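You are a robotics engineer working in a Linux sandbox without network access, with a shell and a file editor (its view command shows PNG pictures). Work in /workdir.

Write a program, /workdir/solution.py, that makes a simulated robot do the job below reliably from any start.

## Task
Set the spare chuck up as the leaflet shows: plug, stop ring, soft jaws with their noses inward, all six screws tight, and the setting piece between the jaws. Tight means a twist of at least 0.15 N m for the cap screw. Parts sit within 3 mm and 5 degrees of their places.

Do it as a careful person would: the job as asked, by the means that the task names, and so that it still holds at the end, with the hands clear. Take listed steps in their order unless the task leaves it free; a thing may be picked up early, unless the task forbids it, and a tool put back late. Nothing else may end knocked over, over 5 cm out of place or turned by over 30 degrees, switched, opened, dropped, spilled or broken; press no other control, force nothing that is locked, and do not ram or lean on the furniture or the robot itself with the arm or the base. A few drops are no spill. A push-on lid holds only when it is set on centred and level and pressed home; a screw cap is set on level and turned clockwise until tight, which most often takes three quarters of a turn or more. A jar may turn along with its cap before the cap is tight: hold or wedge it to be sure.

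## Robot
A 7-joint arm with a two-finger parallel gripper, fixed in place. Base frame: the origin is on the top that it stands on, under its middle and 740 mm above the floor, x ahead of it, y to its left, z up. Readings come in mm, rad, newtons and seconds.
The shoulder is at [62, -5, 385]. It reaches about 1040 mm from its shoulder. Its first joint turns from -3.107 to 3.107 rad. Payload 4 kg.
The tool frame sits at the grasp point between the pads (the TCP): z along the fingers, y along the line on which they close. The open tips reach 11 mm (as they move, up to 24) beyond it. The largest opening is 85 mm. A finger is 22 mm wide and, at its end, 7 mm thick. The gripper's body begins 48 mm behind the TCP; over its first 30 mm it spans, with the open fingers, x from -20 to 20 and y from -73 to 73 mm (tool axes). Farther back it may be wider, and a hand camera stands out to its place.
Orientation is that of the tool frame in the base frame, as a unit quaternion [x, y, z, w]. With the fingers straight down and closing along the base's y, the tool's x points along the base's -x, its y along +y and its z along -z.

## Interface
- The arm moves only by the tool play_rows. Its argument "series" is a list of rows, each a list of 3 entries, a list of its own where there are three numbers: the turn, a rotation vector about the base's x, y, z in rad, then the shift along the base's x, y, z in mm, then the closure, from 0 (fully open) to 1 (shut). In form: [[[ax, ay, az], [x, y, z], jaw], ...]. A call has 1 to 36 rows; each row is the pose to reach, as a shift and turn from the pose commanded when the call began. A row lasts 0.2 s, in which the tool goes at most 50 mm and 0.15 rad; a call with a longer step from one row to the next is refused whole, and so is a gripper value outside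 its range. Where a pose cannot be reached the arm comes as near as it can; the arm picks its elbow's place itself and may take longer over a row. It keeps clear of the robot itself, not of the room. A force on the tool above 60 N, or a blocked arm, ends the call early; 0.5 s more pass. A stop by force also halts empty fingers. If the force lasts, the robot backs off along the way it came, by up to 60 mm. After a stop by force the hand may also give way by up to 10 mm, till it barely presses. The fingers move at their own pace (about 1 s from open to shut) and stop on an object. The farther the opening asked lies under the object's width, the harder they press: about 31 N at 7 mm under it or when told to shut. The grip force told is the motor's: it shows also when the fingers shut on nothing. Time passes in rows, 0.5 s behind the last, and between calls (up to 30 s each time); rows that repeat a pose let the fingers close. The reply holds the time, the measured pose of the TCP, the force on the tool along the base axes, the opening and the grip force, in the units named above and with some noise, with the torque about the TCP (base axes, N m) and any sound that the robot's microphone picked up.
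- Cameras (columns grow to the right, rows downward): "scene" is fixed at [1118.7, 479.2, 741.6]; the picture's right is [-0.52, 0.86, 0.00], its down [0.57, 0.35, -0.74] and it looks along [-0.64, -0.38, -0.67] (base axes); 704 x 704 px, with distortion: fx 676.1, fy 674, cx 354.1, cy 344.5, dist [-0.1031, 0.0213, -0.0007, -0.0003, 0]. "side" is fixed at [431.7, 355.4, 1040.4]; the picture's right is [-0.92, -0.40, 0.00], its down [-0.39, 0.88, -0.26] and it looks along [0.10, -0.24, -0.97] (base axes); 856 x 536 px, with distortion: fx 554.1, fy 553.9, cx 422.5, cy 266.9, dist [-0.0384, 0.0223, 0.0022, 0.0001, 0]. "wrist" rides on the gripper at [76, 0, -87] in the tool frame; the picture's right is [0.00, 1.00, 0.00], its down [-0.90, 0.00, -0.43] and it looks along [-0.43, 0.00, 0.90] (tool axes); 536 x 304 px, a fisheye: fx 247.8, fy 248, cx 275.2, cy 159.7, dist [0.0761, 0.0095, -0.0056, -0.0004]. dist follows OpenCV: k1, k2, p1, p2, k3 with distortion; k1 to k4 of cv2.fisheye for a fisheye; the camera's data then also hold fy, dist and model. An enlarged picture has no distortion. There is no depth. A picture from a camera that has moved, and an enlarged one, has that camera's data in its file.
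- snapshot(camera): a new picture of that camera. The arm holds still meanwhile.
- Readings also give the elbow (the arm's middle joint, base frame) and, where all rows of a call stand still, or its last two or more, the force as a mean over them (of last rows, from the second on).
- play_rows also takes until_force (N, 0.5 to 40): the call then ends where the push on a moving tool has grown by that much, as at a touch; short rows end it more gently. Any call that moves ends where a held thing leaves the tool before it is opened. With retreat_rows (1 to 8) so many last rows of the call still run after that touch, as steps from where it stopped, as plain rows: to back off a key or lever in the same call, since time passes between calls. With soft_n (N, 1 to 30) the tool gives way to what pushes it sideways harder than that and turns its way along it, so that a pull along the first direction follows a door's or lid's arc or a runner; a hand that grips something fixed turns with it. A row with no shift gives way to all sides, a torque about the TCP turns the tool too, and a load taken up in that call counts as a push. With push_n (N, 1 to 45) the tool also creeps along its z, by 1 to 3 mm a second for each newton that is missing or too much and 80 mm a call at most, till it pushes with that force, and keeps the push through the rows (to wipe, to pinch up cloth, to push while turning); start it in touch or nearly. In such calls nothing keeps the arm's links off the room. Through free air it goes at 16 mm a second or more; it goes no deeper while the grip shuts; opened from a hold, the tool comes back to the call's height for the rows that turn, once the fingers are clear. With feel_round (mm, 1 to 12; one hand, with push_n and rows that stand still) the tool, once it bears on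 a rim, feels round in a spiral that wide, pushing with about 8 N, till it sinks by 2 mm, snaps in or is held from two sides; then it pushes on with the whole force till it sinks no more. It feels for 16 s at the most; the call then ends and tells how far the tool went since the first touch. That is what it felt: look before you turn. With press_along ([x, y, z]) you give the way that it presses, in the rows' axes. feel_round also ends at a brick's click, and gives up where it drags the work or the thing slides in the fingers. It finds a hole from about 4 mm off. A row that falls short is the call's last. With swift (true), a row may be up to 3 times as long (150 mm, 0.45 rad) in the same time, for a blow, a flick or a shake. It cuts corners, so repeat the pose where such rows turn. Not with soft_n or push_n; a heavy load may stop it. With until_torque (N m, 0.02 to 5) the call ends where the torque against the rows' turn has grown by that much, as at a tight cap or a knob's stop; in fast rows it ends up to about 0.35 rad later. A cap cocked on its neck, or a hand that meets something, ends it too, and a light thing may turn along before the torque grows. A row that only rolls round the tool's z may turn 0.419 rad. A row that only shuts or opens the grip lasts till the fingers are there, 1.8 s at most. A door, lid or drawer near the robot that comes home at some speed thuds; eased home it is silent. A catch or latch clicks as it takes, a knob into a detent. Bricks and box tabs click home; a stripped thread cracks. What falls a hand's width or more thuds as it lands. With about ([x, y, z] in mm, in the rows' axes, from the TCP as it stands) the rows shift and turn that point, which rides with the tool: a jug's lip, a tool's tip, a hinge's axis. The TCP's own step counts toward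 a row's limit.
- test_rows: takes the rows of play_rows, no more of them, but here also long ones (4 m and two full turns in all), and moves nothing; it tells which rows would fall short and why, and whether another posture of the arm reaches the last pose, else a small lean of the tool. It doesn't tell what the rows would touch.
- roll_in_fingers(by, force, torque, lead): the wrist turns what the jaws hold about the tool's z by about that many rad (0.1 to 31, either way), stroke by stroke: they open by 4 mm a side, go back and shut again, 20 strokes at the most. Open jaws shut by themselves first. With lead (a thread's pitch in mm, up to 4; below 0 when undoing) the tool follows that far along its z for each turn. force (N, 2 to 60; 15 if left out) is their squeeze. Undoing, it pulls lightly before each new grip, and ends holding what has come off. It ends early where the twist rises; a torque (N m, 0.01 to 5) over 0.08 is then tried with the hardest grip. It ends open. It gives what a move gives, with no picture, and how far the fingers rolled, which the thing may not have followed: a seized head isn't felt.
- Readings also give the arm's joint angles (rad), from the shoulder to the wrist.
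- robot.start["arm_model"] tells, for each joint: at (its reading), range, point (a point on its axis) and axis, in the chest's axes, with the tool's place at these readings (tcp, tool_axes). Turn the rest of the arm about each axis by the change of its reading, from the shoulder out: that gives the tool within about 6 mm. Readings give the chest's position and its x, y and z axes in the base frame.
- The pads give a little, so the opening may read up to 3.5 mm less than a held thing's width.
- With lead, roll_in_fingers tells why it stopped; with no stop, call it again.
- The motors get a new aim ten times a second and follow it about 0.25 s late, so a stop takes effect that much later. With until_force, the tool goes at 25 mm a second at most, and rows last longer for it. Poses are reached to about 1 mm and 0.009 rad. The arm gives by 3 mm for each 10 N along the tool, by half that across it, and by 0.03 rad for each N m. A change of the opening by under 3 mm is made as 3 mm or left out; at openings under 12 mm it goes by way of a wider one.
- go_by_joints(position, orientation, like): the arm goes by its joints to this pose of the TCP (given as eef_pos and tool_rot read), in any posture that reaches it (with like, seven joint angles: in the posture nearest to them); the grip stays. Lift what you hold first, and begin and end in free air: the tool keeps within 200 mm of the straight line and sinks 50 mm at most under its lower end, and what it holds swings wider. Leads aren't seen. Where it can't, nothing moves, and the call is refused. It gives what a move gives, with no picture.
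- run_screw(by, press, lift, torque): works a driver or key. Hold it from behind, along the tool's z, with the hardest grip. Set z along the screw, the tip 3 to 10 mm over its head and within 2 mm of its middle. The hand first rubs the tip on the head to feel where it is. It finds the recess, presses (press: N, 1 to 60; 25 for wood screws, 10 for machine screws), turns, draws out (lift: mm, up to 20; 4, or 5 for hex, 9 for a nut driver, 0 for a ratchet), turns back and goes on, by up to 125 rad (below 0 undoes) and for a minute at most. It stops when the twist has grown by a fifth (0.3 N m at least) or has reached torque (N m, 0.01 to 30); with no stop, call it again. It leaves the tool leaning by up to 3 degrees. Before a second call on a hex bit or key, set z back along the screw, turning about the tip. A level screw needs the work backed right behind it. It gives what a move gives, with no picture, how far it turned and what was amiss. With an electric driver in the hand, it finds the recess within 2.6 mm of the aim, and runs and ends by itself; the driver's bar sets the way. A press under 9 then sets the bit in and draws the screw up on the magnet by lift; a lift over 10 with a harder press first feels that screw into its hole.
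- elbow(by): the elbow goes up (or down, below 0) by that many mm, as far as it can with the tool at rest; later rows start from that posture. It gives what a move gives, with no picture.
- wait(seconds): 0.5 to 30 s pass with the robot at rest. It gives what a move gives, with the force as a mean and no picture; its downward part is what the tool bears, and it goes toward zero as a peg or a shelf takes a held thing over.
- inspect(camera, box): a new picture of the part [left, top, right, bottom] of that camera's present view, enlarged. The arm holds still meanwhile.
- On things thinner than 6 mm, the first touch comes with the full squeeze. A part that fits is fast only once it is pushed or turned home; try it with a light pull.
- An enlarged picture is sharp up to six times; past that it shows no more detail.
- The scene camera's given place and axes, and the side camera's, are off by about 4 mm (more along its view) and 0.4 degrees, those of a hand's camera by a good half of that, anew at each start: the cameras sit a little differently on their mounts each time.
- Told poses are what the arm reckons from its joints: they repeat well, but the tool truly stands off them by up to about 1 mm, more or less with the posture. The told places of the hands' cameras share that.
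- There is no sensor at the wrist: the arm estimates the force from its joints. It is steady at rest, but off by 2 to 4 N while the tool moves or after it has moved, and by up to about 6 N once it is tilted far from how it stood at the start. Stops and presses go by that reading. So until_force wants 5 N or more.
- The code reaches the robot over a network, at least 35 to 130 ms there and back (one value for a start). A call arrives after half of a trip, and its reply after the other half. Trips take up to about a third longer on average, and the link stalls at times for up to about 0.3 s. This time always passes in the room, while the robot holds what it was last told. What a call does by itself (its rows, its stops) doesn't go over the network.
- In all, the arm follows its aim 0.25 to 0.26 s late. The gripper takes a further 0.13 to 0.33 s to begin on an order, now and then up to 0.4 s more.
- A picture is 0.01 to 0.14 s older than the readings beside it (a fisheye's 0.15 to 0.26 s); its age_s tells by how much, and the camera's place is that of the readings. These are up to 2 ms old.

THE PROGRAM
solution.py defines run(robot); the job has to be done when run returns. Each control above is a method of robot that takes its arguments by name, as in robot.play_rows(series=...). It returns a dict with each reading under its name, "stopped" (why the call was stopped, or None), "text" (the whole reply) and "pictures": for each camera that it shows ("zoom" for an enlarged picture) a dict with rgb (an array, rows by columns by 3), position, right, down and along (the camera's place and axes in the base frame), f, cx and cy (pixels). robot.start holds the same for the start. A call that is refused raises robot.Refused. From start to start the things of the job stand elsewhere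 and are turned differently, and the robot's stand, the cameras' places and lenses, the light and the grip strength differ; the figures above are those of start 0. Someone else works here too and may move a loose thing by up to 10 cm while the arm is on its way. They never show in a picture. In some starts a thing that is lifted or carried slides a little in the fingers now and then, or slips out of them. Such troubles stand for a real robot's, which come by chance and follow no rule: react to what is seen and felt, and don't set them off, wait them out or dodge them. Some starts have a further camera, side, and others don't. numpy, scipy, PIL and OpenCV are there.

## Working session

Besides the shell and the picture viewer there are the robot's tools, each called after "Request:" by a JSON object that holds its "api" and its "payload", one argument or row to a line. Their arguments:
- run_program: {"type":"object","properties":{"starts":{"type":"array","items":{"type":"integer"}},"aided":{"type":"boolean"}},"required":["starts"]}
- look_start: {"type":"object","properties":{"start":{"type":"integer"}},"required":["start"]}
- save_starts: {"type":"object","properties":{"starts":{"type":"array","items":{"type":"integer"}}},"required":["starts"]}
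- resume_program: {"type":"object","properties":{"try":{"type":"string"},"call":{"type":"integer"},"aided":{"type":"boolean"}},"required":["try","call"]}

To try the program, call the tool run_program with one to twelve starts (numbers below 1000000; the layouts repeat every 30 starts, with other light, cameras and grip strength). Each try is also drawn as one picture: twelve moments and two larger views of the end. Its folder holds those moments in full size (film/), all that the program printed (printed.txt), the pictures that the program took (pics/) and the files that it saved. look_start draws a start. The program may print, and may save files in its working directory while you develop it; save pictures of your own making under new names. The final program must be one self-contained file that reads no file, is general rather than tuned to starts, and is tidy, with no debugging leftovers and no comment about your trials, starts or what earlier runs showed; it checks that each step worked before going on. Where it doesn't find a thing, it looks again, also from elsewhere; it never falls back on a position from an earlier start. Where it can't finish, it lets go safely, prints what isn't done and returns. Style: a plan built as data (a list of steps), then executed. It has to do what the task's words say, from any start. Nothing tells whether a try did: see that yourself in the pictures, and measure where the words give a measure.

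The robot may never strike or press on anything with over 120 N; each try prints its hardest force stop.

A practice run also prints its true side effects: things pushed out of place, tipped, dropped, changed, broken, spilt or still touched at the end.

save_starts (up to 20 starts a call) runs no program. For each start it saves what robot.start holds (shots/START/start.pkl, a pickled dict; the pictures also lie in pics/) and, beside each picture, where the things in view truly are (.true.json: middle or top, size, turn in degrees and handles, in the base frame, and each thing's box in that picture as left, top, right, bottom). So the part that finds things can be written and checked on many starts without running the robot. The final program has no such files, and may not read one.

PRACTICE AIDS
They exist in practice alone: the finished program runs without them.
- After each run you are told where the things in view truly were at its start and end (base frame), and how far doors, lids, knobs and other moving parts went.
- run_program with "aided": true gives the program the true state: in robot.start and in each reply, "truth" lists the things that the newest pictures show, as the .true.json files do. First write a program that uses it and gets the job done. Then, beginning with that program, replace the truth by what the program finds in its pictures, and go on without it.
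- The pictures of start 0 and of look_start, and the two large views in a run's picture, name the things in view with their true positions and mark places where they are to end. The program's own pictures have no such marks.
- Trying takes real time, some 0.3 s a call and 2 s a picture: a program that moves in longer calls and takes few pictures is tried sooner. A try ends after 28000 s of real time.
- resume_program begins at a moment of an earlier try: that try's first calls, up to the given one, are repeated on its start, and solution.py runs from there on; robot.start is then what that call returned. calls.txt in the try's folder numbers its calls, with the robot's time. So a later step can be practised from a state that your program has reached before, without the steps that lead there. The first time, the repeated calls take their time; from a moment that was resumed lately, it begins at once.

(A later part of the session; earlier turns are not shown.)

```bash
cd /workdir; wc -l src/*; cat build.sh; cat src/a_geometry.py src/b_things.py
```

```text
   236 src/a_geometry.py
   131 src/b_things.py
   155 src/c_vision.py
   251 src/d_arm.py
   275 src/e_finding.py
   266 src/f_planning.py
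   379 src/g_handling.py
   345 src/h_job.py
    17 src/x_dev.py
  2055 total
#!/bin/bash
# usage: build.sh dev ["SKIP=(...)"] | final
cd /workdir
case $1 in
 dev) (cat src/[a-w]_*.py src/x_dev.py; echo "$2"; cat hooks.py $3) > solution.py;;
 final) cat src/[a-w]_*.py > solution.py;;
esac
python3 -m py_compile solution.py && wc -l solution.py
"""Sets up the spare chuck: plug, stop ring, soft jaws, six tight screws and the setting piece.

Lengths are in mm and angles in rad. A pose is a 4 x 4 matrix, in the base frame unless it says otherwise.
"""
import contextlib
import functools
import itertools
from collections import namedtuple

import cv2
import numpy as np
from scipy.optimize import least_squares
from scipy.spatial import ConvexHull
from scipy.spatial.transform import Rotation

X, Y, Z = np.eye(3)
DEG = np.pi / 180


class Trouble(Exception):
    """A step did not work."""


class Slip(Trouble):
    """The fingers lost what they held."""


# ---------------------------------------------------------------- geometry

def rot(vector):
    return Rotation.from_rotvec(vector).as_matrix()


def rotvec(matrix):
    return Rotation.from_matrix(matrix).as_rotvec()


def pose(place=(0, 0, 0), axes=np.eye(3)):
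    result = np.eye(4)
    result[:3, :3], result[:3, 3] = axes, place
    return result


def level(x, y, z, yaw=0.0):
    return pose((x, y, z), rot(yaw * Z))


def inverse(frame):
    return pose(-frame[:3, :3].T @ frame[:3, 3], frame[:3, :3].T)


def carry(frame, points):
    return np.asarray(points, float) @ frame[:3, :3].T + frame[:3, 3]


def shifted(frame, shift):
    return pose(frame[:3, 3] + shift, frame[:3, :3])


def turned(frame, vector, pivot):
    """The frame turned by a rotation vector about a point."""
    turn = rot(vector)
    return pose(pivot + turn @ (frame[:3, 3] - pivot), turn @ frame[:3, :3])


def between(start, end, share):
    """The pose that lies this share of the way from one pose to another."""
    turn = rotvec(end[:3, :3] @ start[:3, :3].T)
    return pose(start[:3, 3] + share * (end[:3, 3] - start[:3, 3]), rot(share * turn) @ start[:3, :3])


def gap(start, end):
    """The distance and the angle between two poses."""
    return np.linalg.norm(end[:3, 3] - start[:3, 3]), np.linalg.norm(rotvec(end[:3, :3] @ start[:3, :3].T))


def unit(vector):
    return vector / np.maximum(np.linalg.norm(vector, axis=-1, keepdims=True), 1e-12)


def wrap(angle):
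    return (angle + np.pi) % (2 * np.pi) - np.pi


def heading(vector):
    return np.arctan2(vector[1], vector[0])


def towards(angle):
    return np.array([np.cos(angle), np.sin(angle), 0.0])


def swing(start, end):
    """The shortest rotation vector that takes one direction to another."""
    axis = np.cross(start, end)
    return unit(axis) * np.arctan2(np.linalg.norm(axis), np.dot(start, end))


def angle_between(a, b):
    return np.arctan2(np.linalg.norm(np.cross(a, b)), np.dot(a, b))


def apart(a, b):
    """The level distance between two poses."""
    return np.linalg.norm(a[:2, 3] - b[:2, 3])


def box(low, high):
    return np.array(list(itertools.product(*zip(low, high))), float)


def prism(outline, *heights):
    return np.array([(x, y, z) for x, y in outline for z in heights], float)


def lathe(*profile, sides=40):
    """The corners of a turned body with this profile of (radius, height)."""
    return np.array([r * towards(2 * np.pi * k / sides) + z * Z for r, z in profile for k in range(sides)])


def circle(centre, radius, count=24):
    """Points and tangents round a level circle."""
    spokes = np.array([towards(2 * np.pi * k / count) for k in range(count)])
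    return np.asarray(centre, float) + radius * spokes, np.cross(Z, spokes)


def line(start, end, spacing=2.0):
    """Points and tangents along a straight edge."""
    start, end = np.asarray(start, float), np.asarray(end, float)
    count = max(1, int(np.linalg.norm(end - start) / spacing))
    shares = (np.arange(count)[:, None] + 0.5) / count
    return start + shares * (end - start), np.tile(unit(end - start), (count, 1))


class Solid:
    """A convex body, the hull of its corners."""

    def __init__(self, corners, planes=None):
        self.corners = np.asarray(corners, float)
        self.planes = np.unique(ConvexHull(self.corners).equations.round(4), axis=0) if planes is None else planes
        self.low, self.high = self.corners.min(axis=0), self.corners.max(axis=0)

    def at(self, frame):
        return Solid(carry(frame, self.corners), self.planes @ inverse(frame))

    def clearance(self, points):
        """A lower bound for each point's distance from the body, below zero inside it."""
        return (points @ self.planes[:, :3].T + self.planes[:, 3]).max(axis=-1)

    def height(self, points):
        """How high the body reaches over each point; 0 where it does not stand."""
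        roof = self.planes[self.planes[:, 2] > 0.01]
        top = (-(points[:, :2] @ roof[:, :2].T + roof[:, 3]) / roof[:, 2]).min(axis=1)
        return np.where(self.clearance(np.c_[points[:, :2], top]) < 0.05, top, 0)

    def hides(self, points, eye):
        """Which of the points lie behind the body, as seen from the eye."""
        heights = points @ self.planes[:, :3].T + self.planes[:, 3] + 0.15
        slopes = (eye - points) @ self.planes[:, :3].T
        crossing = -heights / np.where(np.abs(slopes) < 1e-9, 1e-9, slopes)
        enters = np.where(slopes < 0, crossing, 0).max(axis=1)
        leaves = np.where(slopes >= 0, crossing, 1).min(axis=1)
        return np.maximum(enters, 0) < leaves

    def edges(self, spacing):
        """Points along the edges, their tangents and the normals of the two faces that meet there."""
        hull, found = ConvexHull(self.corners), []
        for face, neighbours in enumerate(hull.neighbors):
            for corner, other in enumerate(neighbours):
                normals = hull.equations[[face, other], :3]
                if face < other and normals[0] @ normals[1] < 0.9999:
                    points, tangents = line(*hull.points[np.delete(hull.simplices[face], corner)], spacing)
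                    found.append(np.hstack([points, tangents, np.tile(normals.ravel(), (len(points), 1))]))
        return np.vstack(found)


def unhidden(points, eye, screens):
    """Which of the points can be seen from the eye past all the screens."""
    free = np.ones(len(points), bool)
    low, high = points.min(axis=0, initial=np.inf).clip(max=eye), points.max(axis=0, initial=-np.inf).clip(min=eye)
    for screen in screens:
        if (screen.low < high).all() and (screen.high > low).all():
            free[free] = ~screen.hides(points[free], eye)
    return free


def clearance(points, bodies, enough=20.0):
    """The least distance of the points from the bodies, up to what is enough."""
    low, high = points.min(axis=0) - enough, points.max(axis=0) + enough
    for body in bodies:
        if (body.low < high).all() and (body.high > low).all():
            near = points[((points > body.low - enough) & (points < body.high + enough)).all(axis=1)]
            enough = body.clearance(near).min(initial=enough)
    return enough


def terrain(points, bodies):
    """The height of the highest body over each point."""
    flat = points.reshape(-1, 3)
    heights = np.zeros(len(flat))
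    for body in bodies:
        over = ((flat[:, :2] > body.low[:2]) & (flat[:, :2] < body.high[:2])).all(axis=1)
        heights[over] = np.maximum(heights[over], body.height(flat[over]))
    return heights.reshape(points.shape[:-1])


class Shape:
    """What a thing looks like: convex bodies, and marks such as the rims of holes on faces that look up or down."""

    def __init__(self, bodies, marks=(), under=(), spacing=2.0, creases=True, outlined=None):
        self.solids = [Solid(body) for body in bodies]
        rows = [solid.edges(spacing) for solid in self.solids[:outlined]]
        plain = sum(len(row) for row in rows)
        for normal, group in ((Z, marks), (-Z, under)):
            rows += [np.hstack([p, t, np.tile(normal, (len(p), 2))]) for p, t in group]
        self.points, self.tangents, self.first, self.second = np.hsplit(np.vstack(rows), 4)
        self.drawn = creases & ((self.first * self.second).sum(axis=1) < 0.8)
        self.drawn[plain:] = True
        self.corners = np.vstack([solid.corners for solid in self.solids])
        self.middle = (self.corners.min(axis=0) + self.corners.max(axis=0)) / 2
        self.radius = np.linalg.norm(self.corners - self.middle, axis=1).max()
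        self.round = np.ptp((self.corners @ circle((0, 0, 0), 1)[0].T).max(axis=0)) < 0.5

    def bodies(self, place):
        return [solid.at(place) for solid in self.solids]

    def visible(self, place, eye, screens=()):
        """The edge points and tangents that show from the eye; screens are bodies that may be in the way."""
        own_eye = carry(inverse(place), eye)
        sight = own_eye - self.points
        first, second = (self.first * sight).sum(axis=1) > 0, (self.second * sight).sum(axis=1) > 0
        shown = (first != second) | (self.drawn & first)
        points, tangents = self.points[shown], self.tangents[shown]
        free = unhidden(carry(place, points), eye, [*self.bodies(place), *screens])
        return points[free], tangents[free]


# ---------------------------------------------------------------- the things of the job

FACE, MASTER_TOP, JAW_TOP = 70.0, 79.0, 107.0      # heights on the chuck
JAW_RADIUS = 58.0                                  # from the chuck's axis to the middle of a seated jaw
JAW_HOLES = (-12.0, 16.0)                          # along a jaw, whose nose points to -x
THIRDS = [2 * np.pi * k / 3 for k in range(3)]
BLOCK_HOLES = [(x, y) for x in (-32, 0, 32) for y in (-18, 18)]
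HOLE_FLOOR = 6.0                                   # of the holes in the screw block and in the key's stand


def thrice(marks):
    return [(points @ rot(third * Z).T, tangents @ rot(third * Z).T) for third in THIRDS for points, tangents in marks]


def arc(radius, height, start, end):
    points, tangents = circle((0, 0, height), radius, 90)
    kept = slice(round(start / 4), round(end / 4))
    return points[kept], tangents[kept]


def rounded_box(low, high, radius):
    bulges = [unit(np.array(way, float)) for way in itertools.product((0, 1), repeat=3) if any(way)]
    return np.vstack([box(np.add(low, radius * (1 - bulge)), np.subtract(high, radius * (1 - bulge))) for bulge in bulges])


CHUCK_BODIES = [lathe((85, 10), (85, FACE - 2), (83, FACE))] + [
    box((JAW_RADIUS - 30, -15, FACE), (JAW_RADIUS + 30, 15, MASTER_TOP)) @ rot(third * Z).T for third in THIRDS]
CHUCK_MARKS = ([circle((JAW_RADIUS + x, 0, MASTER_TOP), 4.0, 20) for x in JAW_HOLES]
               + [line((JAW_RADIUS + a, y, MASTER_TOP), (JAW_RADIUS + b, y, MASTER_TOP), 3)
                  for y in (-15, 15) for a, b in ((-28, -3), (8, 29))]
               + [line((JAW_RADIUS + 30, 5 * y, MASTER_TOP), (JAW_RADIUS + 30, 15 * y, MASTER_TOP), 3) for y in (-1, 1)]
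               + [circle((-66.1, 0, FACE + 0.5), 3.85, 16), arc(83, FACE, 20, 100)])
CHUCK = Shape(CHUCK_BODIES, thrice(CHUCK_MARKS + [arc(24, FACE, 0, 120)]), outlined=0)
PLATE = Shape([box((-100, -100, 0), (100, 100, 10)), CHUCK_BODIES[0]], spacing=5)
BLOCK = Shape([box((-57.8, -31.8, 0), (57.8, 31.8, 20))], spacing=3)
BLOCK_MARGIN = Solid(box((-46, -35.8, 0), (46, 35.8, 14)))     # the fingers need this much room along the block's foot
KEY_STAND = Shape([box((-28.2, -22.2, 0), (28.2, 22.2, 40))], [circle((0, 0, 40), 4.6, 20)])
PLUG = Shape([lathe((22.5, 0), (23, 0.5), (23, 15.5), (22.5, 16)), lathe((8, 16), (8, 29), (7, 30), sides=24)])
RING = Shape([lathe((24, 0), (25, 1), (25, 15), (24, 16))], [circle((0, 0, 16), 9.3)], [circle((0, 0, 0), 9.3)])
JAW = Shape([prism([(x, side * y) for x, y in ((29.85, 14.85), (-21.9, 14.85), (-29.85, 6.9)) for side in (1, -1)], 0.15, 27.85)],
            [circle((x, 0, 28), 7.8) for x in JAW_HOLES], [circle((x, 0, 0), 4.5, 16) for x in JAW_HOLES])
SCREW = Shape([lathe((6.5, 25), (6.5, 32.7), sides=32), lathe((3, 0), (4, 1), (4, 25), sides=24)],
              [circle((0, 0, 33), 3.3, 18)], spacing=1.0)
PIECE = Shape([lathe((26.25, 0), (27.75, 1.5), (27.75, 38.5), (26.25, 40))])
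KEY = Shape([rounded_box((-37.8, -8.85, 94), (37.8, 8.85, 116), 4.3), lathe((3.46, 0), (3.46, 94), sides=6)], creases=False)

# Behind the leaflet stand cartons and a wall; they are given in the bench's frame, whose y points to the front edge.
BACKDROP = [Solid(box((-900, -400, 0), (900, -250, 100))), Solid(box((-900, -700, 0), (900, -400, 1200)))]
FRONT_MARGIN = 170.0                               # nothing is carried nearer to the front edge than this y

# The leaflet is a leaning board; its origin lies in the middle of its lower edge.
LEAFLET = Solid([(x, y, z) for x in (-215, 215) for y, z in ((-4, 0), (130, 268), (195, 0))])
LEAFLET_SPOTS = [(colour, np.array([(x, z / 2, z) for x, z in spots])) for colour, spots in (
    ("brass", [(-50, 66), (-60, 64), (-40, 64), (152, 57), (-15, 112), (51, 81)]),
    ("red", [(50, 184), (36, 184), (64, 184), (85, 231)]),
    ("steel", [(x, z) for x in range(-200, 201, 40) for z in (5, 120)]))] + [
    ("bench", np.array([(x, -10, 0) for x in range(-200, 201, 20)]))]

# The pads close on `point` of a thing across `width`, with their lowest corner `depth` below that point.
# `ways` are the headings of the closing line on the thing as it rests, or None where any will do.
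# `lean` is how far the fingers may lean from the vertical, in degrees.
Grip = namedtuple("Grip", "point width depth ways lean", defaults=[54])
ACROSS, ALONG = (np.pi / 2, -np.pi / 2), (0, np.pi)


class Stance:
    """One way in which a thing rests.

    `turns` counts the turns about the vertical that leave its look as it was; `tipped` is its turn from upright, in degrees.
    It is looked for on tops up to the height `ceiling`, by the colour at its `anchor`, which is mostly where it is gripped.
    """

    def __init__(self, name, shape, colour, turns, grips=(), tipped=(0, 0, 0), floor=0.0, ceiling=115, anchor=None):
        self.name, self.shape, self.colour, self.turns, self.grips = name, shape, colour, turns, grips
        self.quarters, self.ceiling = round(np.linalg.norm(tipped) / 90), ceiling
        axes = rot(np.multiply(tipped, DEG))
        corners = shape.corners @ axes.T
        low, high = corners.min(axis=0), corners.max(axis=0)
        self.rest = pose((*-(low + high)[:2] / 2, floor - low[2]), axes)
        self.half = (high - low)[:2] / 2
        self.anchor = np.array(anchor or (grips[0].point if grips else shape.middle), float)
        self.top = self.seen_from_above()
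        spokes = circle((0, 0, 0), 1)[0]
        reach = (carry(self.rest, shape.corners) @ spokes.T).max(axis=0)[:, None]
        self.rim = spokes * (1.2 * reach + 3) + self.top[:, 2].mean() * Z
        self.ground = spokes * (reach + 25)

    def seen_from_above(self):
        """Points spread over the upper surface."""
        points = np.array([(x, y, 0) for x in np.linspace(-0.8, 0.8, 7) for y in np.linspace(-0.75, 0.75, 5)]) * (*self.half, 0)
        heights = terrain(points, self.shape.bodies(self.rest))
        return (points + heights[:, None] * Z)[heights > 0]


CHUCK_BODY = Stance("chuck", Shape(CHUCK_BODIES[:1], spacing=5), "steel", np.inf, floor=10)
CHUCK_BODY.rim, CHUCK_BODY.ground = circle((0, 0, 0), 135)[0], circle((0, 0, 0), 170)[0]       # clear of its plate
WHOLE_CHUCK = Stance("chuck", CHUCK, "steel", 3, floor=10)
BASE_PLATE = Stance("base plate", PLATE, "black", 4)
SCREW_BLOCK = Stance("screw block", BLOCK, "blue", 2)
STAND = Stance("key stand", KEY_STAND, "blue", 2)
KEY_IN_STAND = Stance("key", KEY, "orange", 2, [Grip((0, 0, 105), 18, 21, ACROSS, lean=0)], floor=HOLE_FLOOR)
SCREW_IN_BLOCK = Stance("screw", SCREW, "black", np.inf, [Grip((0, 0, 29.5), 13, 5, None)], floor=HOLE_FLOOR)
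AS_LAID_OUT = [
    Stance("setting piece", PIECE, "brass", np.inf, [Grip((0, 0, 32), 55, 9, None)]),
    Stance("stop ring", RING, "red", np.inf, [Grip((0, 0, 11), 50, 6, None)]),
    Stance("soft jaw", JAW, "steel", 1, [Grip((1, 0, 18), 30, 12, ACROSS), Grip((0, 0, 20), 60, 9, ALONG)]),
    Stance("plug", PLUG, "black", np.inf, [Grip((0, 0, 24), 16, 6.5, None), Grip((0, 0, 11), 46, 6, None)]),
]
TOPPLED = [
    Stance("setting piece", PIECE, "brass", 2, [Grip((0, 0, 22), 55, 14, ACROSS), Grip((0, 0, 20), 40, 10, ALONG)], (0, 90, 0)),
    Stance("stop ring", RING, "red", 2, [Grip((0, 0, 10), 50, 12, ACROSS), Grip((-16, 0, 8), 16, 7, ALONG)], (0, 90, 0)),
    *[Stance("soft jaw", JAW, "steel", 1, [Grip((0, 0, 18), 60, 10, ALONG), Grip((1, 0, 14), 28, 10, ACROSS)], (side, 0, 0)) for side in (90, -90)],
    Stance("soft jaw", JAW, "steel", 1, [Grip((0, 0, 18), 30, 12, ACROSS)], (0, 90, 0)),
    Stance("soft jaw", JAW, "steel", 1, [Grip((0, 0, 12), 60, 10, ALONG), Grip((1, 0, 12), 30, 10, ACROSS)], (180, 0, 0)),
    Stance("plug", PLUG, "black", 1, [Grip((0, 0, 10), 46, 12, ACROSS)], (0, 90, 0)),
    *[Stance("plug", PLUG, "black", 1, [Grip((0, 0, 8), 46, 10, ACROSS)], (0, angle, 0)) for angle in (137, 180)],
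    Stance("screw", SCREW, "black", 1, [Grip((0, 0, 29), 13, 5, ACROSS), Grip((0, 0, 16.5), 33, 3, ALONG, lean=30),
                                        Grip((0, 0, 23), 13, 4.4, ACROSS, lean=6), Grip((0, 0, 35), 13, 5.6, ACROSS, lean=6),
                                        Grip((0, 0, 10), 8, 3.6, ACROSS, lean=12), Grip((0, 0, 0), 8, 2.8, ACROSS, lean=0)], (0, 84, 0)),
    Stance("key", KEY, "orange", 1, [Grip((0, 0, 105), 76, 7, ALONG), Grip((0, 0, 75), 6.5, 5, ALONG, lean=18),
                                     *[Grip((x, 0, 105), 22, 7, ACROSS) for x in (-22, 22)], Grip((0, 0, 45), 6.5, 4, ALONG, lean=18)], (87, 0, 0)),
    Stance("screw", SCREW, "black", np.inf, [Grip((0, 0, 29.5), 13, 5, None)], ceiling=25),
    Stance("screw", SCREW, "black", np.inf, [Grip((0, 0, 7), 8, 7, None)], (180, 0, 0), ceiling=25),
    Stance("key", KEY, "orange", 2, [Grip((0, 0, 22), 6.5, 10, None)], (180, 0, 0), ceiling=25, anchor=(0, 0, 105)),
]


def stances_of(name):
    """The ways in which a thing may rest on a level top."""
    return [stance for stance in AS_LAID_OUT + TOPPLED if stance.name == name]
```

```bash
cd /workdir; cat src/d_arm.py src/e_finding.py
```

```text
# ---------------------------------------------------------------- the arm

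FINGERS_DOWN = np.diag([-1.0, 1.0, -1.0])
POLE, POLE_GAP = np.array([-50, 165, 0]), 130.0    # the pole on the robot's stand, and how far the links keep from its axis
ROBOT_STAND = [box((-112, -127, 66), (112, 217, 102)), lathe((112, 0), (112, 70), sides=16),
               lathe((52, 100), (52, 440), sides=12) + (60, 0, 0), lathe((55, 100), (55, 1200), sides=12) + POLE]


def tip_reach(opening):
    """How far the finger tips stand beyond the TCP; they swing on links of 57 mm."""
    return np.sqrt(57.15 ** 2 - (opening / 2 - 5) ** 2) - 32.7


def hand_axes(yaw, tilt=0.0):
    """Fingers down and the camera looking along yaw; a tilt leans the fingers to the camera's side."""
    return rot(yaw * Z) @ FINGERS_DOWN @ rot(tilt * Y)


def skin(low, high, spacing):
    """Points on the faces of a box."""
    ticks = [np.linspace(a, b, int(np.ceil(abs(b - a) / spacing)) + 1) for a, b in zip(low, high)]
    points = np.array(list(itertools.product(*ticks)))
    return points[((points == low) | (points == high)).any(axis=1)]


HAND_BODY = np.vstack([skin((-20, -73, -80), (20, 73, -48), 16), skin((-44, -24, -115), (-20, 24, -70), 14),
                       skin((64, -15, -120), (100, 15, -82), 13), skin((30, -48, -175), (74, 48, -140), 16),
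                       lathe(*[(41, z) for z in range(-92, -210, -14)], sides=16),
                       lathe(*[(52, z) for z in range(-210, -340, -30)], sides=12)])
PAD = np.vstack([skin((-11, 0, -18), (11, 7, 0), 5.5), skin((-12, 0, -38), (12, 12, -22), 8)])
KNUCKLE = skin((-19, 2, -62), (19, 31, -41), 12)


def hand_points(opening):
    """Points all over the hand, in the tool frame."""
    finger = np.vstack([PAD, KNUCKLE]) + (0, opening / 2, tip_reach(opening))
    return np.vstack([finger, finger * (1, -1, 1), HAND_BODY])


def hand_screens(opening, tool):
    """The fingers and the palm as bodies that hide things from a camera."""
    finger = np.vstack([box((-11.5, 0.1, -38), (11.5, 7.5, 0.5)), box((-13, 3, -50), (13, 14, -30))]) + (0, opening / 2, tip_reach(opening))
    return [Solid(carry(tool, corners)) for corners in (finger, finger * (1, -1, 1), box((-20, -73, -110), (20, 73, -48)))]


class Linkage:
    """The arm as shoulder, elbow and wrist, for planning."""

    def __init__(self, start):
        model = start["arm_model"]
        points = np.array(model["point"])
        self.shoulder = start["chest position"] + points[0] * (1, 1, 0) + points[1] * Z
        self.upper, self.fore, self.hand = (np.linalg.norm(b - a) for a, b in
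                                            ((points[1], points[3]), (points[3], points[5]), (points[5], model["tcp"])))
        self.low, self.high = np.array(model["range"]).T

    def links(self, joints):
        """The elbow and the wrist, from the shoulder, and the forearm's axes."""
        upper = Rotation.from_euler("ZY", joints[:2]).as_matrix()
        fore = upper @ Rotation.from_euler("ZY", (-joints[2], joints[3])).as_matrix()
        return self.upper * upper[:, 2], self.upper * upper[:, 2] + self.fore * fore[:, 2], fore

    def forward(self, joints):
        _, wrist, fore = self.links(joints)
        hand = fore @ Rotation.from_euler("ZYZ", (-joints[4], joints[5], np.pi - joints[6])).as_matrix()
        return pose(self.shoulder + wrist + self.hand * hand[:, 2], hand)

    def pole_gap(self, elbow, wrist):
        shares = np.arange(1, 9)[:, None] / 8
        links = self.shoulder + np.vstack([shares * elbow, elbow + shares * (wrist - elbow)])
        return np.linalg.norm((links - POLE)[:, :2], axis=1).min()

    def follow(self, joints, tool):
        """The joint angles nearest to these that give the pose."""
        def misses(trial):
            reached = self.forward(trial)
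            return np.r_[(reached - tool)[:3, 3], 300 * rotvec(reached[:3, :3] @ tool[:3, :3].T), 10 * (trial - joints)]

        return least_squares(misses, joints, max_nfev=12).x

    def posture(self, tool, spare=3.0):
        """Joint angles for the pose with the elbow as nearly on top as may be, or None if it is out of reach."""
        wrist = tool[:3, 3] - self.hand * tool[:3, 2] - self.shoulder
        span = np.linalg.norm(wrist)
        longest, shortest = (np.hypot(self.upper + self.fore * np.cos(bend), self.fore * np.sin(bend))
                             for bend in (self.low[3], self.high[3]))
        if not shortest + spare < span < longest - spare:
            return None
        bend = np.arccos((span ** 2 - self.upper ** 2 - self.fore ** 2) / (2 * self.upper * self.fore))
        lift = np.arctan2(self.fore * np.sin(bend), self.upper + self.fore * np.cos(bend))
        on_top = rot(lift * unit(np.cross(wrist, Z))) @ unit(wrist)
        for swivel in (0, 0.25, -0.25, 0.5, -0.5):
            elbow = rot(swivel * unit(wrist)) @ on_top
            if self.pole_gap(self.upper * elbow, wrist) < POLE_GAP:
                continue
            first = heading(elbow), angle_between(Z, elbow)
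            upper = Rotation.from_euler("ZY", first).as_matrix()
            third = -heading(upper.T @ (wrist - self.upper * elbow))
            rest = (upper @ Rotation.from_euler("ZY", (-third, bend)).as_matrix()).T @ tool[:3, :3]
            fifth, sixth = heading(rest[:, 2]), angle_between(Z, rest[:, 2])
            if abs(fifth) > np.pi / 2:
                fifth, sixth = wrap(fifth + np.pi), -sixth
            last = heading((Rotation.from_euler("ZY", (fifth, sixth)).as_matrix().T @ rest)[:, 0])
            joints = np.array([*first, third, bend, -fifth, sixth, wrap(np.pi - last)])
            margin = np.array([0.1, 0.1, 0.1, 0, 0.1, 0.1, 0.2])
            if (joints > self.low + margin).all() and (joints < self.high - margin).all():
                return joints
        return None


class Arm:
    """Moves to absolute poses and takes pictures."""

    def __init__(self, robot):
        self.robot = robot
        self.linkage = Linkage(robot.start)
        self.cameras = dict(robot.start["pictures"])
        self.take(robot.start)
        self.aim = self.tool
        self.mount = self.told_mount = inverse(self.tool) @ camera_pose(self.cameras["wrist"])
        self.closure = 1 - min(self.opening / 85, 1)
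        self.corrections = {camera: np.zeros(3) for camera in self.cameras if camera != "wrist"}

    def take(self, reading):
        self.reading = reading
        self.tool = pose(reading["eef_pos"], Rotation.from_quat(reading["tool_rot"]).as_matrix())
        self.joints = np.array(reading["joint angles"])
        self.opening = reading["grip_width"]
        self.settled = False

    def call(self, control, aim, **arguments):
        """Runs a control; the aim is the pose that it leaves commanded. Gives the reason if it was stopped."""
        try:
            self.take(getattr(self.robot, control)(**arguments))
        except self.robot.Refused as refusal:
            raise Trouble(f"the robot refused {control}: {refusal}") from None
        self.aim = self.tool if self.reading["stopped"] else aim
        return self.reading["stopped"]

    def play(self, poses, rests=0, **options):
        """Goes through the poses, one to a row, and stays at the last one for some more rows."""
        poses = poses + poses[-1:] * rests
        for first in range(0, len(poses), 36):
            part, rows, turn = poses[first:first + 36], [], np.zeros(3)
            for frame in part:
                short = rotvec(frame[:3, :3] @ self.aim[:3, :3].T)
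                turn = min(short, short - 2 * np.pi * unit(short), key=lambda way: np.linalg.norm(way - turn))
                rows.append([turn.tolist(), (frame[:3, 3] - self.aim[:3, 3]).tolist(), self.closure])
            stopped = self.call("play_rows", part[-1], series=rows, **options)
            if stopped:
                return stopped
        self.settled = rests > 0
        return None

    def move(self, *goals, speed=150, **options):
        """Goes straight from each pose to the next."""
        poses = []
        for start, goal in zip((self.aim, *goals), goals):
            distance, angle = gap(start, goal)
            count = int(np.ceil(max(distance / (0.2 * speed), angle / 0.1, 1)))
            poses += [between(start, goal, row / count) for row in range(1, count + 1)]
        return self.play(poses, **options)

    def feel_to(self, *goals, force=8, speed=25):
        """Goes slowly, up to a touch on the last stretch; tells whether there was one."""
        start, goal = (self.aim, *goals)[-2:]
        stopped = self.move(*goals, speed=speed, until_force=force)
        if stopped:
            way = goal[:3, 3] - start[:3, 3]
            on_line = between(start, goal, (self.tool[:3, 3] - start[:3, 3]) @ way / (way @ way))
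            if gap(on_line, self.tool)[0] < 1.5:
                self.aim = on_line
        return bool(stopped)

    def swing_to(self, goal, joints, halvings=2):
        """Goes by the joints, and in shorter stretches where the robot refuses the whole."""
        quaternion = Rotation.from_matrix(goal[:3, :3]).as_quat()
        try:
            return self.call("go_by_joints", goal, position=goal[:3, 3].tolist(), orientation=quaternion.tolist(), like=joints.tolist())
        except Trouble:
            if not halvings:
                raise
        middle = (self.joints + joints) / 2
        return self.swing_to(self.linkage.forward(middle), middle, halvings - 1) or self.swing_to(goal, joints, halvings - 1)

    def grip(self, opening):
        self.closure = float(np.clip(1 - opening / 85, 0, 1))
        self.call("play_rows", self.aim, series=[[[0, 0, 0], [0, 0, 0], self.closure]])
        self.settled = True

    def rest(self):
        self.call("wait", self.aim, seconds=0.5)
        self.settled = True

    def view(self, picture, camera):
        """The picture with the best known pose of its camera."""
        view = View(picture)
        if camera == "wrist":
            view.tool = self.tool = pose(self.tool[:3, 3], view.pose[:3, :3] @ self.told_mount[:3, :3].T)
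            view.pose, view.screens = self.tool @ self.mount, hand_screens(self.opening, self.tool)
        else:
            view.pose = shifted(view.pose, self.corrections[camera])
        return view

    def renew_pictures(self):
        for camera in self.corrections:
            self.cameras[camera] = self.robot.snapshot(camera=camera)["pictures"][camera]

    def look(self, point, radius, camera="wrist"):
        """An enlarged picture of a ball round the point, or of the nearest place that the camera sees."""
        picture = self.cameras[camera]
        if not self.settled:
            self.rest()
        frame = self.tool @ self.mount if camera == "wrist" else shifted(camera_pose(picture), self.corrections[camera])
        local, size = carry(inverse(frame), point), np.array(picture["rgb"].shape[1::-1])
        pixel = np.clip(raw_pixels(picture, local)[0], 0, size)
        half = max(picture["f"] * np.arctan2(radius, np.linalg.norm(local)), 30)
        edges = *np.maximum(pixel - half, 0), *np.minimum(pixel + half, size)
        return self.view(self.robot.inspect(camera=camera, box=[int(edge) for edge in edges])["pictures"]["zoom"], camera)


def calibrate(views, places, mount):
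    """Fits the chuck's pose and the true place of the hand's camera to pictures from several sides.

    `places` are the poses in which each picture by itself shows the chuck.
    """
    freedom = np.array([20, 20, 0.02, 0.004, 0.004, 0.5, 3, 3, 3, 0.006, 0.006, 0.006])
    change, first = np.zeros(12), places[0]

    def apply(by):
        true_mount = mount @ pose(by[6:9], rot(by[9:]))
        for view in views:
            view.pose = view.tool @ true_mount
        return shifted(turned(first, by[3:6], carry(first, FACE * Z)), by[:3]), true_mount

    def misses(by):
        chuck = apply(by)[0]
        return np.concatenate([((view.project(carry(chuck, points[found])) - pixels[found]) * normals[found]).sum(axis=1)
                               / view.scale(carry(chuck, FACE * Z)) for view, points, pixels, normals, found in matches])

    for reach, softness in ((2.5, 3.0), (2.0, 0.5), (1.2, 0.3), (0.8, 0.2), (0.8, 0.2)):
        matches = []
        for view, place in zip(views, places):
            points, tangents = CHUCK.visible(place, view.eye)
            matches.append((view, points, *view.nearest_edges(carry(place, points), tangents @ place[:3, :3].T, reach)))
        change = least_squares(lambda by: np.append(softened(misses(by), softness), 0.4 * by / freedom), change,
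                               x_scale=[1, 1, 1, 0.01, 0.01, 0.01] * 2, max_nfev=15).x
        places = [apply(change)[0]] * len(views)
    quality = (np.abs(misses(change)) < 0.4).sum() / sum(len(match[1]) for match in matches)
    return (*apply(change), quality)


# ---------------------------------------------------------------- finding things

BENCH_TINT = np.array([0.24, -0.26])               # log(red / green), log(blue / green)
CASTS = np.array([0.13, 0.06, 0, -0.06, -0.12])[:, None] * (1, -1)
TINTS = {"bench": (0, 0), "steel": (-0.24, 0.27), "blue": (-0.66, 0.74), "red": (1.1, -0.1),
         "orange": (0.43, -0.48), "brass": (-0.04, -0.53), "other": (-0.55, 0.1)}
COLOURS = [*TINTS, "black"]
SURE_FIT, FAIR_FIT = 0.65, 0.45                    # shares of a thing's edges that a close picture shows in their places

# A score over 1 comes from a close look. A thing that has `fallen` may lie in any way.
Sighting = namedtuple("Sighting", "stance pose score fallen", defaults=[False])


def bench_colour(tints, greens):
    """The tint and the brightness of the bench: of the large brownish areas it is the warmest, warmer than the floor."""
    for tint in BENCH_TINT + CASTS:
        for _ in range(4):
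            near = np.linalg.norm(tints - tint, axis=2) < 0.07
            if near.mean() < 0.04:
                break
            tint = np.median(tints[near], axis=0)
        else:
            return tint, np.median(greens[near])
    return BENCH_TINT, np.log(95)


def colour_map(view):
    """Names each pixel's colour, judged against the bench's in the same picture."""
    light = np.log(cv2.GaussianBlur(view.rgb.astype(np.float32), (0, 0), 0.8) + 4)
    tints = light[..., [0, 2]] - light[..., 1:2]
    bench, brightness = bench_colour(tints[::4, ::4], light[::4, ::4, 1])
    names = np.argmin([np.linalg.norm(tints - bench - tint, axis=2) for tint in TINTS.values()], axis=0)
    dark = np.isin(names, [COLOURS.index("steel"), COLOURS.index("other")]) & (light[..., 1] < brightness - 0.3)
    return np.where(dark, COLOURS.index("black"), names)


def share(view, points, colour):
    """Which part of the points, along their last but one axis, has that colour in the picture."""
    pixels = view.project(points)
    columns, rows = np.moveaxis(np.clip(pixels.round(), 0, view.size - 1).astype(int), -1, 0)
    shown = view.shows(pixels, 0)
    return ((view.colours[rows, columns] == COLOURS.index(colour)) & shown).sum(axis=-1) / np.maximum(shown.sum(axis=-1), 0.6 * shown.shape[-1])


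def colour_score(view, stance, places, yaw):
    """How well the colours fit the thing standing on the bench at each of the places."""
    top, rim, ground = (places[:, None] + points @ rot(yaw * Z).T for points in (stance.top, stance.rim, stance.ground))
    return share(view, top, stance.colour) * (1 - share(view, rim, stance.colour)) * np.minimum(share(view, ground, "bench") / 0.3, 1)


def in_sight(view, points, screens):
    return view.shows(view.project(points)) & unhidden(points, view.eye, [*view.screens, *screens])


def yaws(stance, step):
    span = 2 * np.pi / stance.turns
    count = max(1, round(span / step))
    return (np.arange(count) - count // 2) * span / count


def under_colour(view, colour, height, step, centre, reach):
    """Places on the bench, near the centre, over which that colour would lie if it were at that height."""
    pixels = np.argwhere(view.colours[::2, ::2] == COLOURS.index(colour))[:, ::-1] * 2.0
    places = np.unique((view.on_plane(pixels, height) / step).round(), axis=0) * (step, step, 0)
    return places[np.linalg.norm((places - centre)[:, :2], axis=1) < reach]


def colour_peaks(view, stance, centre, reach, screens):
    """Level poses at which the colours suggest the thing, the likeliest first."""
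    step, height = stance.half.min() / 3, stance.top[:, 2].mean()
    places = under_colour(view, stance.colour, height, step, centre, reach)
    places = places[in_sight(view, places + height * Z, screens)]
    if not len(places):
        return []
    turns = yaws(stance, 15 * DEG)
    scores = np.array([colour_score(view, stance, places, yaw) for yaw in turns])
    best, peaks = scores.max(axis=0), []
    while len(peaks) < 8 and best.max() > 0.25:
        at = best.argmax()
        peaks.append(level(*places[at], turns[scores[:, at].argmax()]))
        best[np.linalg.norm(places - places[at], axis=1) < 1.2 * stance.half.max()] = 0
    return peaks


def pin_down(view, stance, guess, reach, screens=(), turning=True):
    """The best fit of a resting thing's edges within some reach of a guessed level pose."""
    blur = max(0.8, reach / 6, 1.5 / view.scale(guess[:3, 3]))
    turns = yaws(stance, min(2 * blur / stance.half.max(), 0.2)) if turning else [0.0]
    guesses = best_guesses(view, stance.shape, [guess @ level(0, 0, 0, yaw) @ stance.rest for yaw in turns],
                           grid(X, Y, reach, blur / 1.5), blur, [*view.screens, *screens], keep=4)
    fit = best_fit(refine(view, stance.shape, start, screens=screens) for start in guesses)
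    if stance is SCREW_IN_BLOCK and fit.quality < SURE_FIT:
        return best_fit([fit, refine(view, stance.shape, fit.pose, IN_A_HOLE, screens=screens)])
    return fit


def footing(stance, place):
    """The level pose under a resting thing."""
    frame = place @ inverse(stance.rest)
    return level(*frame[:3, 3], heading(frame[:3, 0]))


def sightings(view, stance, centre, reach, screens=()):
    """Where the picture shows things in this stance, the surest first."""
    found = []
    for peak in colour_peaks(view, stance, centre, reach, screens):
        fit = pin_down(view, stance, peak, 0.6 * stance.half.min() + 3, screens)
        foot = footing(stance, fit.pose)
        score = fit.quality * colour_score(view, stance, foot[None, :3, 3], heading(foot[:3, 0]))[0]
        found.append(Sighting(stance, fit.pose, score))
    return sorted(found, key=lambda sighting: -sighting.score)


def find_leaflet(view, centre):
    """The leaflet's pose and how well its drawings and its lower edge fit there."""
    anchor = LEAFLET_SPOTS[0][1][0]
    places = under_colour(view, "brass", anchor[2], 4, centre, 600)
    best = Fit(None, 0.0)
    for yaw in np.arange(0, 360, 1.5) * DEG if len(places) else ():
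        origins = places - rot(yaw * Z) @ (anchor * (1, 1, 0))
        scores = np.prod([(share(view, origins[:, None] + spots @ rot(yaw * Z).T, colour) + 0.2) / 1.2
                          for colour, spots in LEAFLET_SPOTS], axis=0)
        if scores.max() > best.quality:
            best = Fit(level(*origins[scores.argmax()], yaw), scores.max())
    return best


def fit_in_fingers(view, shape, expected, tool):
    """Fits a held thing, which may have slid and turned in the plane of the pads."""
    across, closing, along = tool[:3, :3].T
    guesses = [turned(expected, degrees * DEG * closing, carry(tool, 15 * Z)) for degrees in np.arange(-16, 16.1, 2)]
    slides = grid(across, along, max(14, shape.radius / 3), 1.0)
    guesses = [expected, *best_guesses(view, shape, guesses, slides, 1.2, view.screens, keep=2)]

    def credibility(fit):
        slide = np.linalg.norm(carry(fit.pose, shape.middle) - carry(expected, shape.middle))
        return fit.quality - (0.25 * slide + 5 * gap(fit.pose, expected)[1]) / shape.radius

    fits = [refine(view, shape, guess, IN_THE_PADS, tool[:3, :3]) for guess in guesses]
    return max(fits, key=lambda fit: credibility(fit) + 0.06 * (fit is fits[0]))


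def likeliest_slide(view, point, shift, depth_doubt):
    """Weighs the shift that one picture shows: its depth is in doubt, and a held thing mostly slides downward."""
    ray, likely = unit(point - view.eye), np.diag([0.5, 0.5, 4.0]) ** 2
    return likely @ np.linalg.solve(likely + 0.3 ** 2 * np.eye(3) + depth_doubt ** 2 * np.outer(ray, ray), shift)


def shank_shows(view, place, screens):
    """Whether something dark lies across the bright jaw round the head of a screw that should stand in it."""
    points = carry(place, circle(30 * Z, 11, 36)[0])
    points = points[in_sight(view, points, [*SCREW.bodies(place), *screens])]
    if len(points) < 12:
        return False
    tones = np.sort(sample(view.tones, view.project(points)).mean(axis=-1).ravel())
    return tones[1] < 0.47 * np.median(tones)


def anchor(sighting):
    return carry(sighting.pose, sighting.stance.anchor)


def edge_peaks(view, stance, centre, reach, bodies):
    """Sightings of the thing on the bench or on top of a body, wherever its colour and its edges suggest it."""
    step, scale = np.clip(stance.half.min() / 4, 1.6, 3), view.scale(centre)
    rest = shifted(stance.rest, -carry(stance.rest, stance.anchor) * (1, 1, 0))
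    places = centre * (1, 1, 0) + grid(X, Y, reach, step)
    places[:, 2] = terrain(places, bodies)
    anchors = places + carry(rest, stance.anchor)
    gaps = np.ones((1 + int(stance.half.min() * scale),) * 2, np.uint8)
    coloured = cv2.morphologyEx((view.colours == COLOURS.index(stance.colour)).astype(np.uint8), cv2.MORPH_CLOSE, gaps)
    likely = np.concatenate([sample(coloured, pixels) for pixels in np.array_split(view.project(anchors), 16)]) > 0
    likely &= places[:, 2] < stance.ceiling
    places = places[likely][in_sight(view, anchors[likely], bodies)]
    field, found = view.edge_field(1.3 * step * scale), []
    tiles = (places / 50).round()
    for tile in np.unique(tiles, axis=0):
        own = places[(tiles == tile).all(axis=1)]
        guesses = [level(*own.mean(axis=0), yaw) @ rest for yaw in yaws(stance, 2.5 * step / stance.half.max())]
        scores = np.array([edge_scores(view, field, stance.shape, guess, own - own.mean(axis=0), most=90) for guess in guesses])
        turn, at = np.unravel_index(scores.argmax(), scores.shape)
        found.append(Sighting(stance, shifted(guesses[turn], own[at] - own.mean(axis=0)), scores.max()))
    return found


def attitudes(shape, step=15 * DEG):
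    """Turns that cover all the ways in which the shape may lie."""
    angles = []
    for tip in np.arange(0, np.pi + 0.01, step):
        spins = np.linspace(0, 2 * np.pi, 1 if shape.round else max(1, round(2 * np.pi * np.sin(tip) / step)), endpoint=False)
        angles += [(yaw, tip, spin) for yaw in np.arange(0, 2 * np.pi - 0.01, step) for spin in spins]
    return Rotation.from_euler("ZYZ", angles).as_matrix()


def daylight(shape, place, bodies):
    """The gap under a thing in that pose; below zero where it would stick in the bench or in a body."""
    points = carry(place, shape.points)
    return min(points[:, 2].min(), clearance(points, bodies), clearance(carry(place, [shape.middle]), bodies))


def blackness(view, place, screens):
    """How much the picture looks like a screw in that pose: colourless, and far darker than its surroundings."""
    middle = carry(place, SCREW.middle)
    sight_lines = middle - view.eye + grid(*rot(swing(Z, unit(middle - view.eye))).T[:2], 20, 1)
    points = view.eye + 0.94 * sight_lines
    covered = ~unhidden(view.eye + 1.3 * sight_lines, view.eye, SCREW.bodies(place))
    parts = [points[part & in_sight(view, points, screens)] for part in (covered, ~covered)]
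    if min(map(len, parts)) < 10:
        return 0.0
    inside, outside = (np.median(sample(view.rgb, view.project(part)), axis=0) + 4.0 for part in parts)
    too_light = inside.mean() / outside.mean() - (0.75 if abs(place[2, 2]) > 0.7 else 0.5)
    too_coloured = abs(np.log(inside[0] / inside[2])) - 0.5
    return np.clip(1 - 2 * max(too_light, too_coloured), 0, 1)


def plausibility(view, shape, place, bodies):
    """How far a fit in that pose can be trusted; half of the thing's edges have to show."""
    shown, whole = (len(shape.visible(place, view.eye, screens)[0]) for screens in ([*view.screens, *bodies], ()))
    return min(2 * shown / whole, 1.0) * (blackness(view, place, bodies) if shape is SCREW else 1.0)


def level_fit(view, sighting, bodies):
    """The thing near the sighting, in whichever stance it fits best as it rests on a level top."""
    pixel, found = view.project(anchor(sighting)[None]), []
    supports = {round(footing(sighting.stance, sighting.pose)[2, 3]), round(float(terrain(anchor(sighting), bodies)))}
    for stance, support in itertools.product(stances_of(sighting.stance.name), supports):
        rest = shifted(stance.rest, -carry(stance.rest, stance.anchor) * (1, 1, 0))
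        place = view.on_plane(pixel, support + carry(rest, stance.anchor)[2])[0]
        guesses = [level(*place[:2], support, yaw) @ rest for yaw in yaws(stance, 4 / stance.half.max())]
        fit = best_fit(refine(view, stance.shape, guess, screens=bodies)
                       for guess in best_guesses(view, stance.shape, guesses, grid(X, Y, 11, 1.3), 2.0, view.screens))
        rests = support < stance.ceiling and abs(daylight(stance.shape, fit.pose, bodies)) < 2
        found.append(Sighting(stance, fit.pose, fit.quality * rests * plausibility(view, stance.shape, fit.pose, bodies)))
    return max(found, key=lambda seen: seen.score)


def resting_fit(view, shape, place, bodies, blur):
    """Fits a thing in any attitude, at the depth at which it touches what it lies on."""
    ray = unit(carry(place, shape.middle) - view.eye)
    for reaches in ((2 * blur, 2 * blur, blur), (2.0, 1.2), (0.7, 0.5)):
        fit = refine(view, shape, place, AT_ONE_DEPTH, rot(swing(Z, ray)), bodies, reaches)
        place = fit.pose
        for step in (16, 8, 4, 2, 1, 0.5, 0.25):
            place = shifted(place, np.sign(daylight(shape, place, bodies)) * step * ray)
    like_a_hole = shape is SCREW and abs(place[:3, 2] @ ray) > 0.94 and abs(place[2, 2]) > 0.65
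    return Fit(place, fit.quality * (gap(place, fit.pose)[0] < 4 and not like_a_hole) * plausibility(view, shape, place, bodies))


def leaning_fit(view, sighting, bodies, guesses):
    """The thing near the sighting, however it leans; its stance is the one that comes nearest."""
    shape = sighting.stance.shape
    fit = best_fit(resting_fit(view, shape, guess, bodies, 2.0) for guess in guesses)
    if fit.quality < SURE_FIT + 0.1:
        blur = 1 + shape.radius / 18
        guesses = [pose(anchor(sighting) - axes @ sighting.stance.anchor, axes) for axes in attitudes(shape)]
        guesses = best_guesses(view, shape, guesses, grid(*view.pose[:3, :2].T, 5 * blur, blur), blur, keep=10)
        fit = best_fit([fit, *(resting_fit(view, shape, guess, bodies, blur) for guess in guesses)])

    def upright_share(stance):
        """The cosine of the lean from that stance."""
        up, own = fit.pose[2, :3], stance.rest[2, :3]
        return np.cos(np.arccos(up[2]) - np.arccos(own[2])) if shape.round else up @ own

    stance = max(stances_of(sighting.stance.name), key=upright_share)
    spin = heading(fit.pose[2, :3]) - heading(stance.rest[2, :3]) if shape.round else 0
    return Sighting(stance, fit.pose @ level(0, 0, 0, spin), fit.quality)


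def identify(view, sighting, bodies):
    """How the thing near a sighting lies: flat on a level top, unless another way fits clearly better."""
    flat = level_fit(view, sighting, bodies)
    leaning = leaning_fit(view, sighting, bodies, [sighting.pose, flat.pose]) if flat.score < SURE_FIT + 0.1 else flat
    return leaning if leaning.score > flat.score + 0.1 else flat
```

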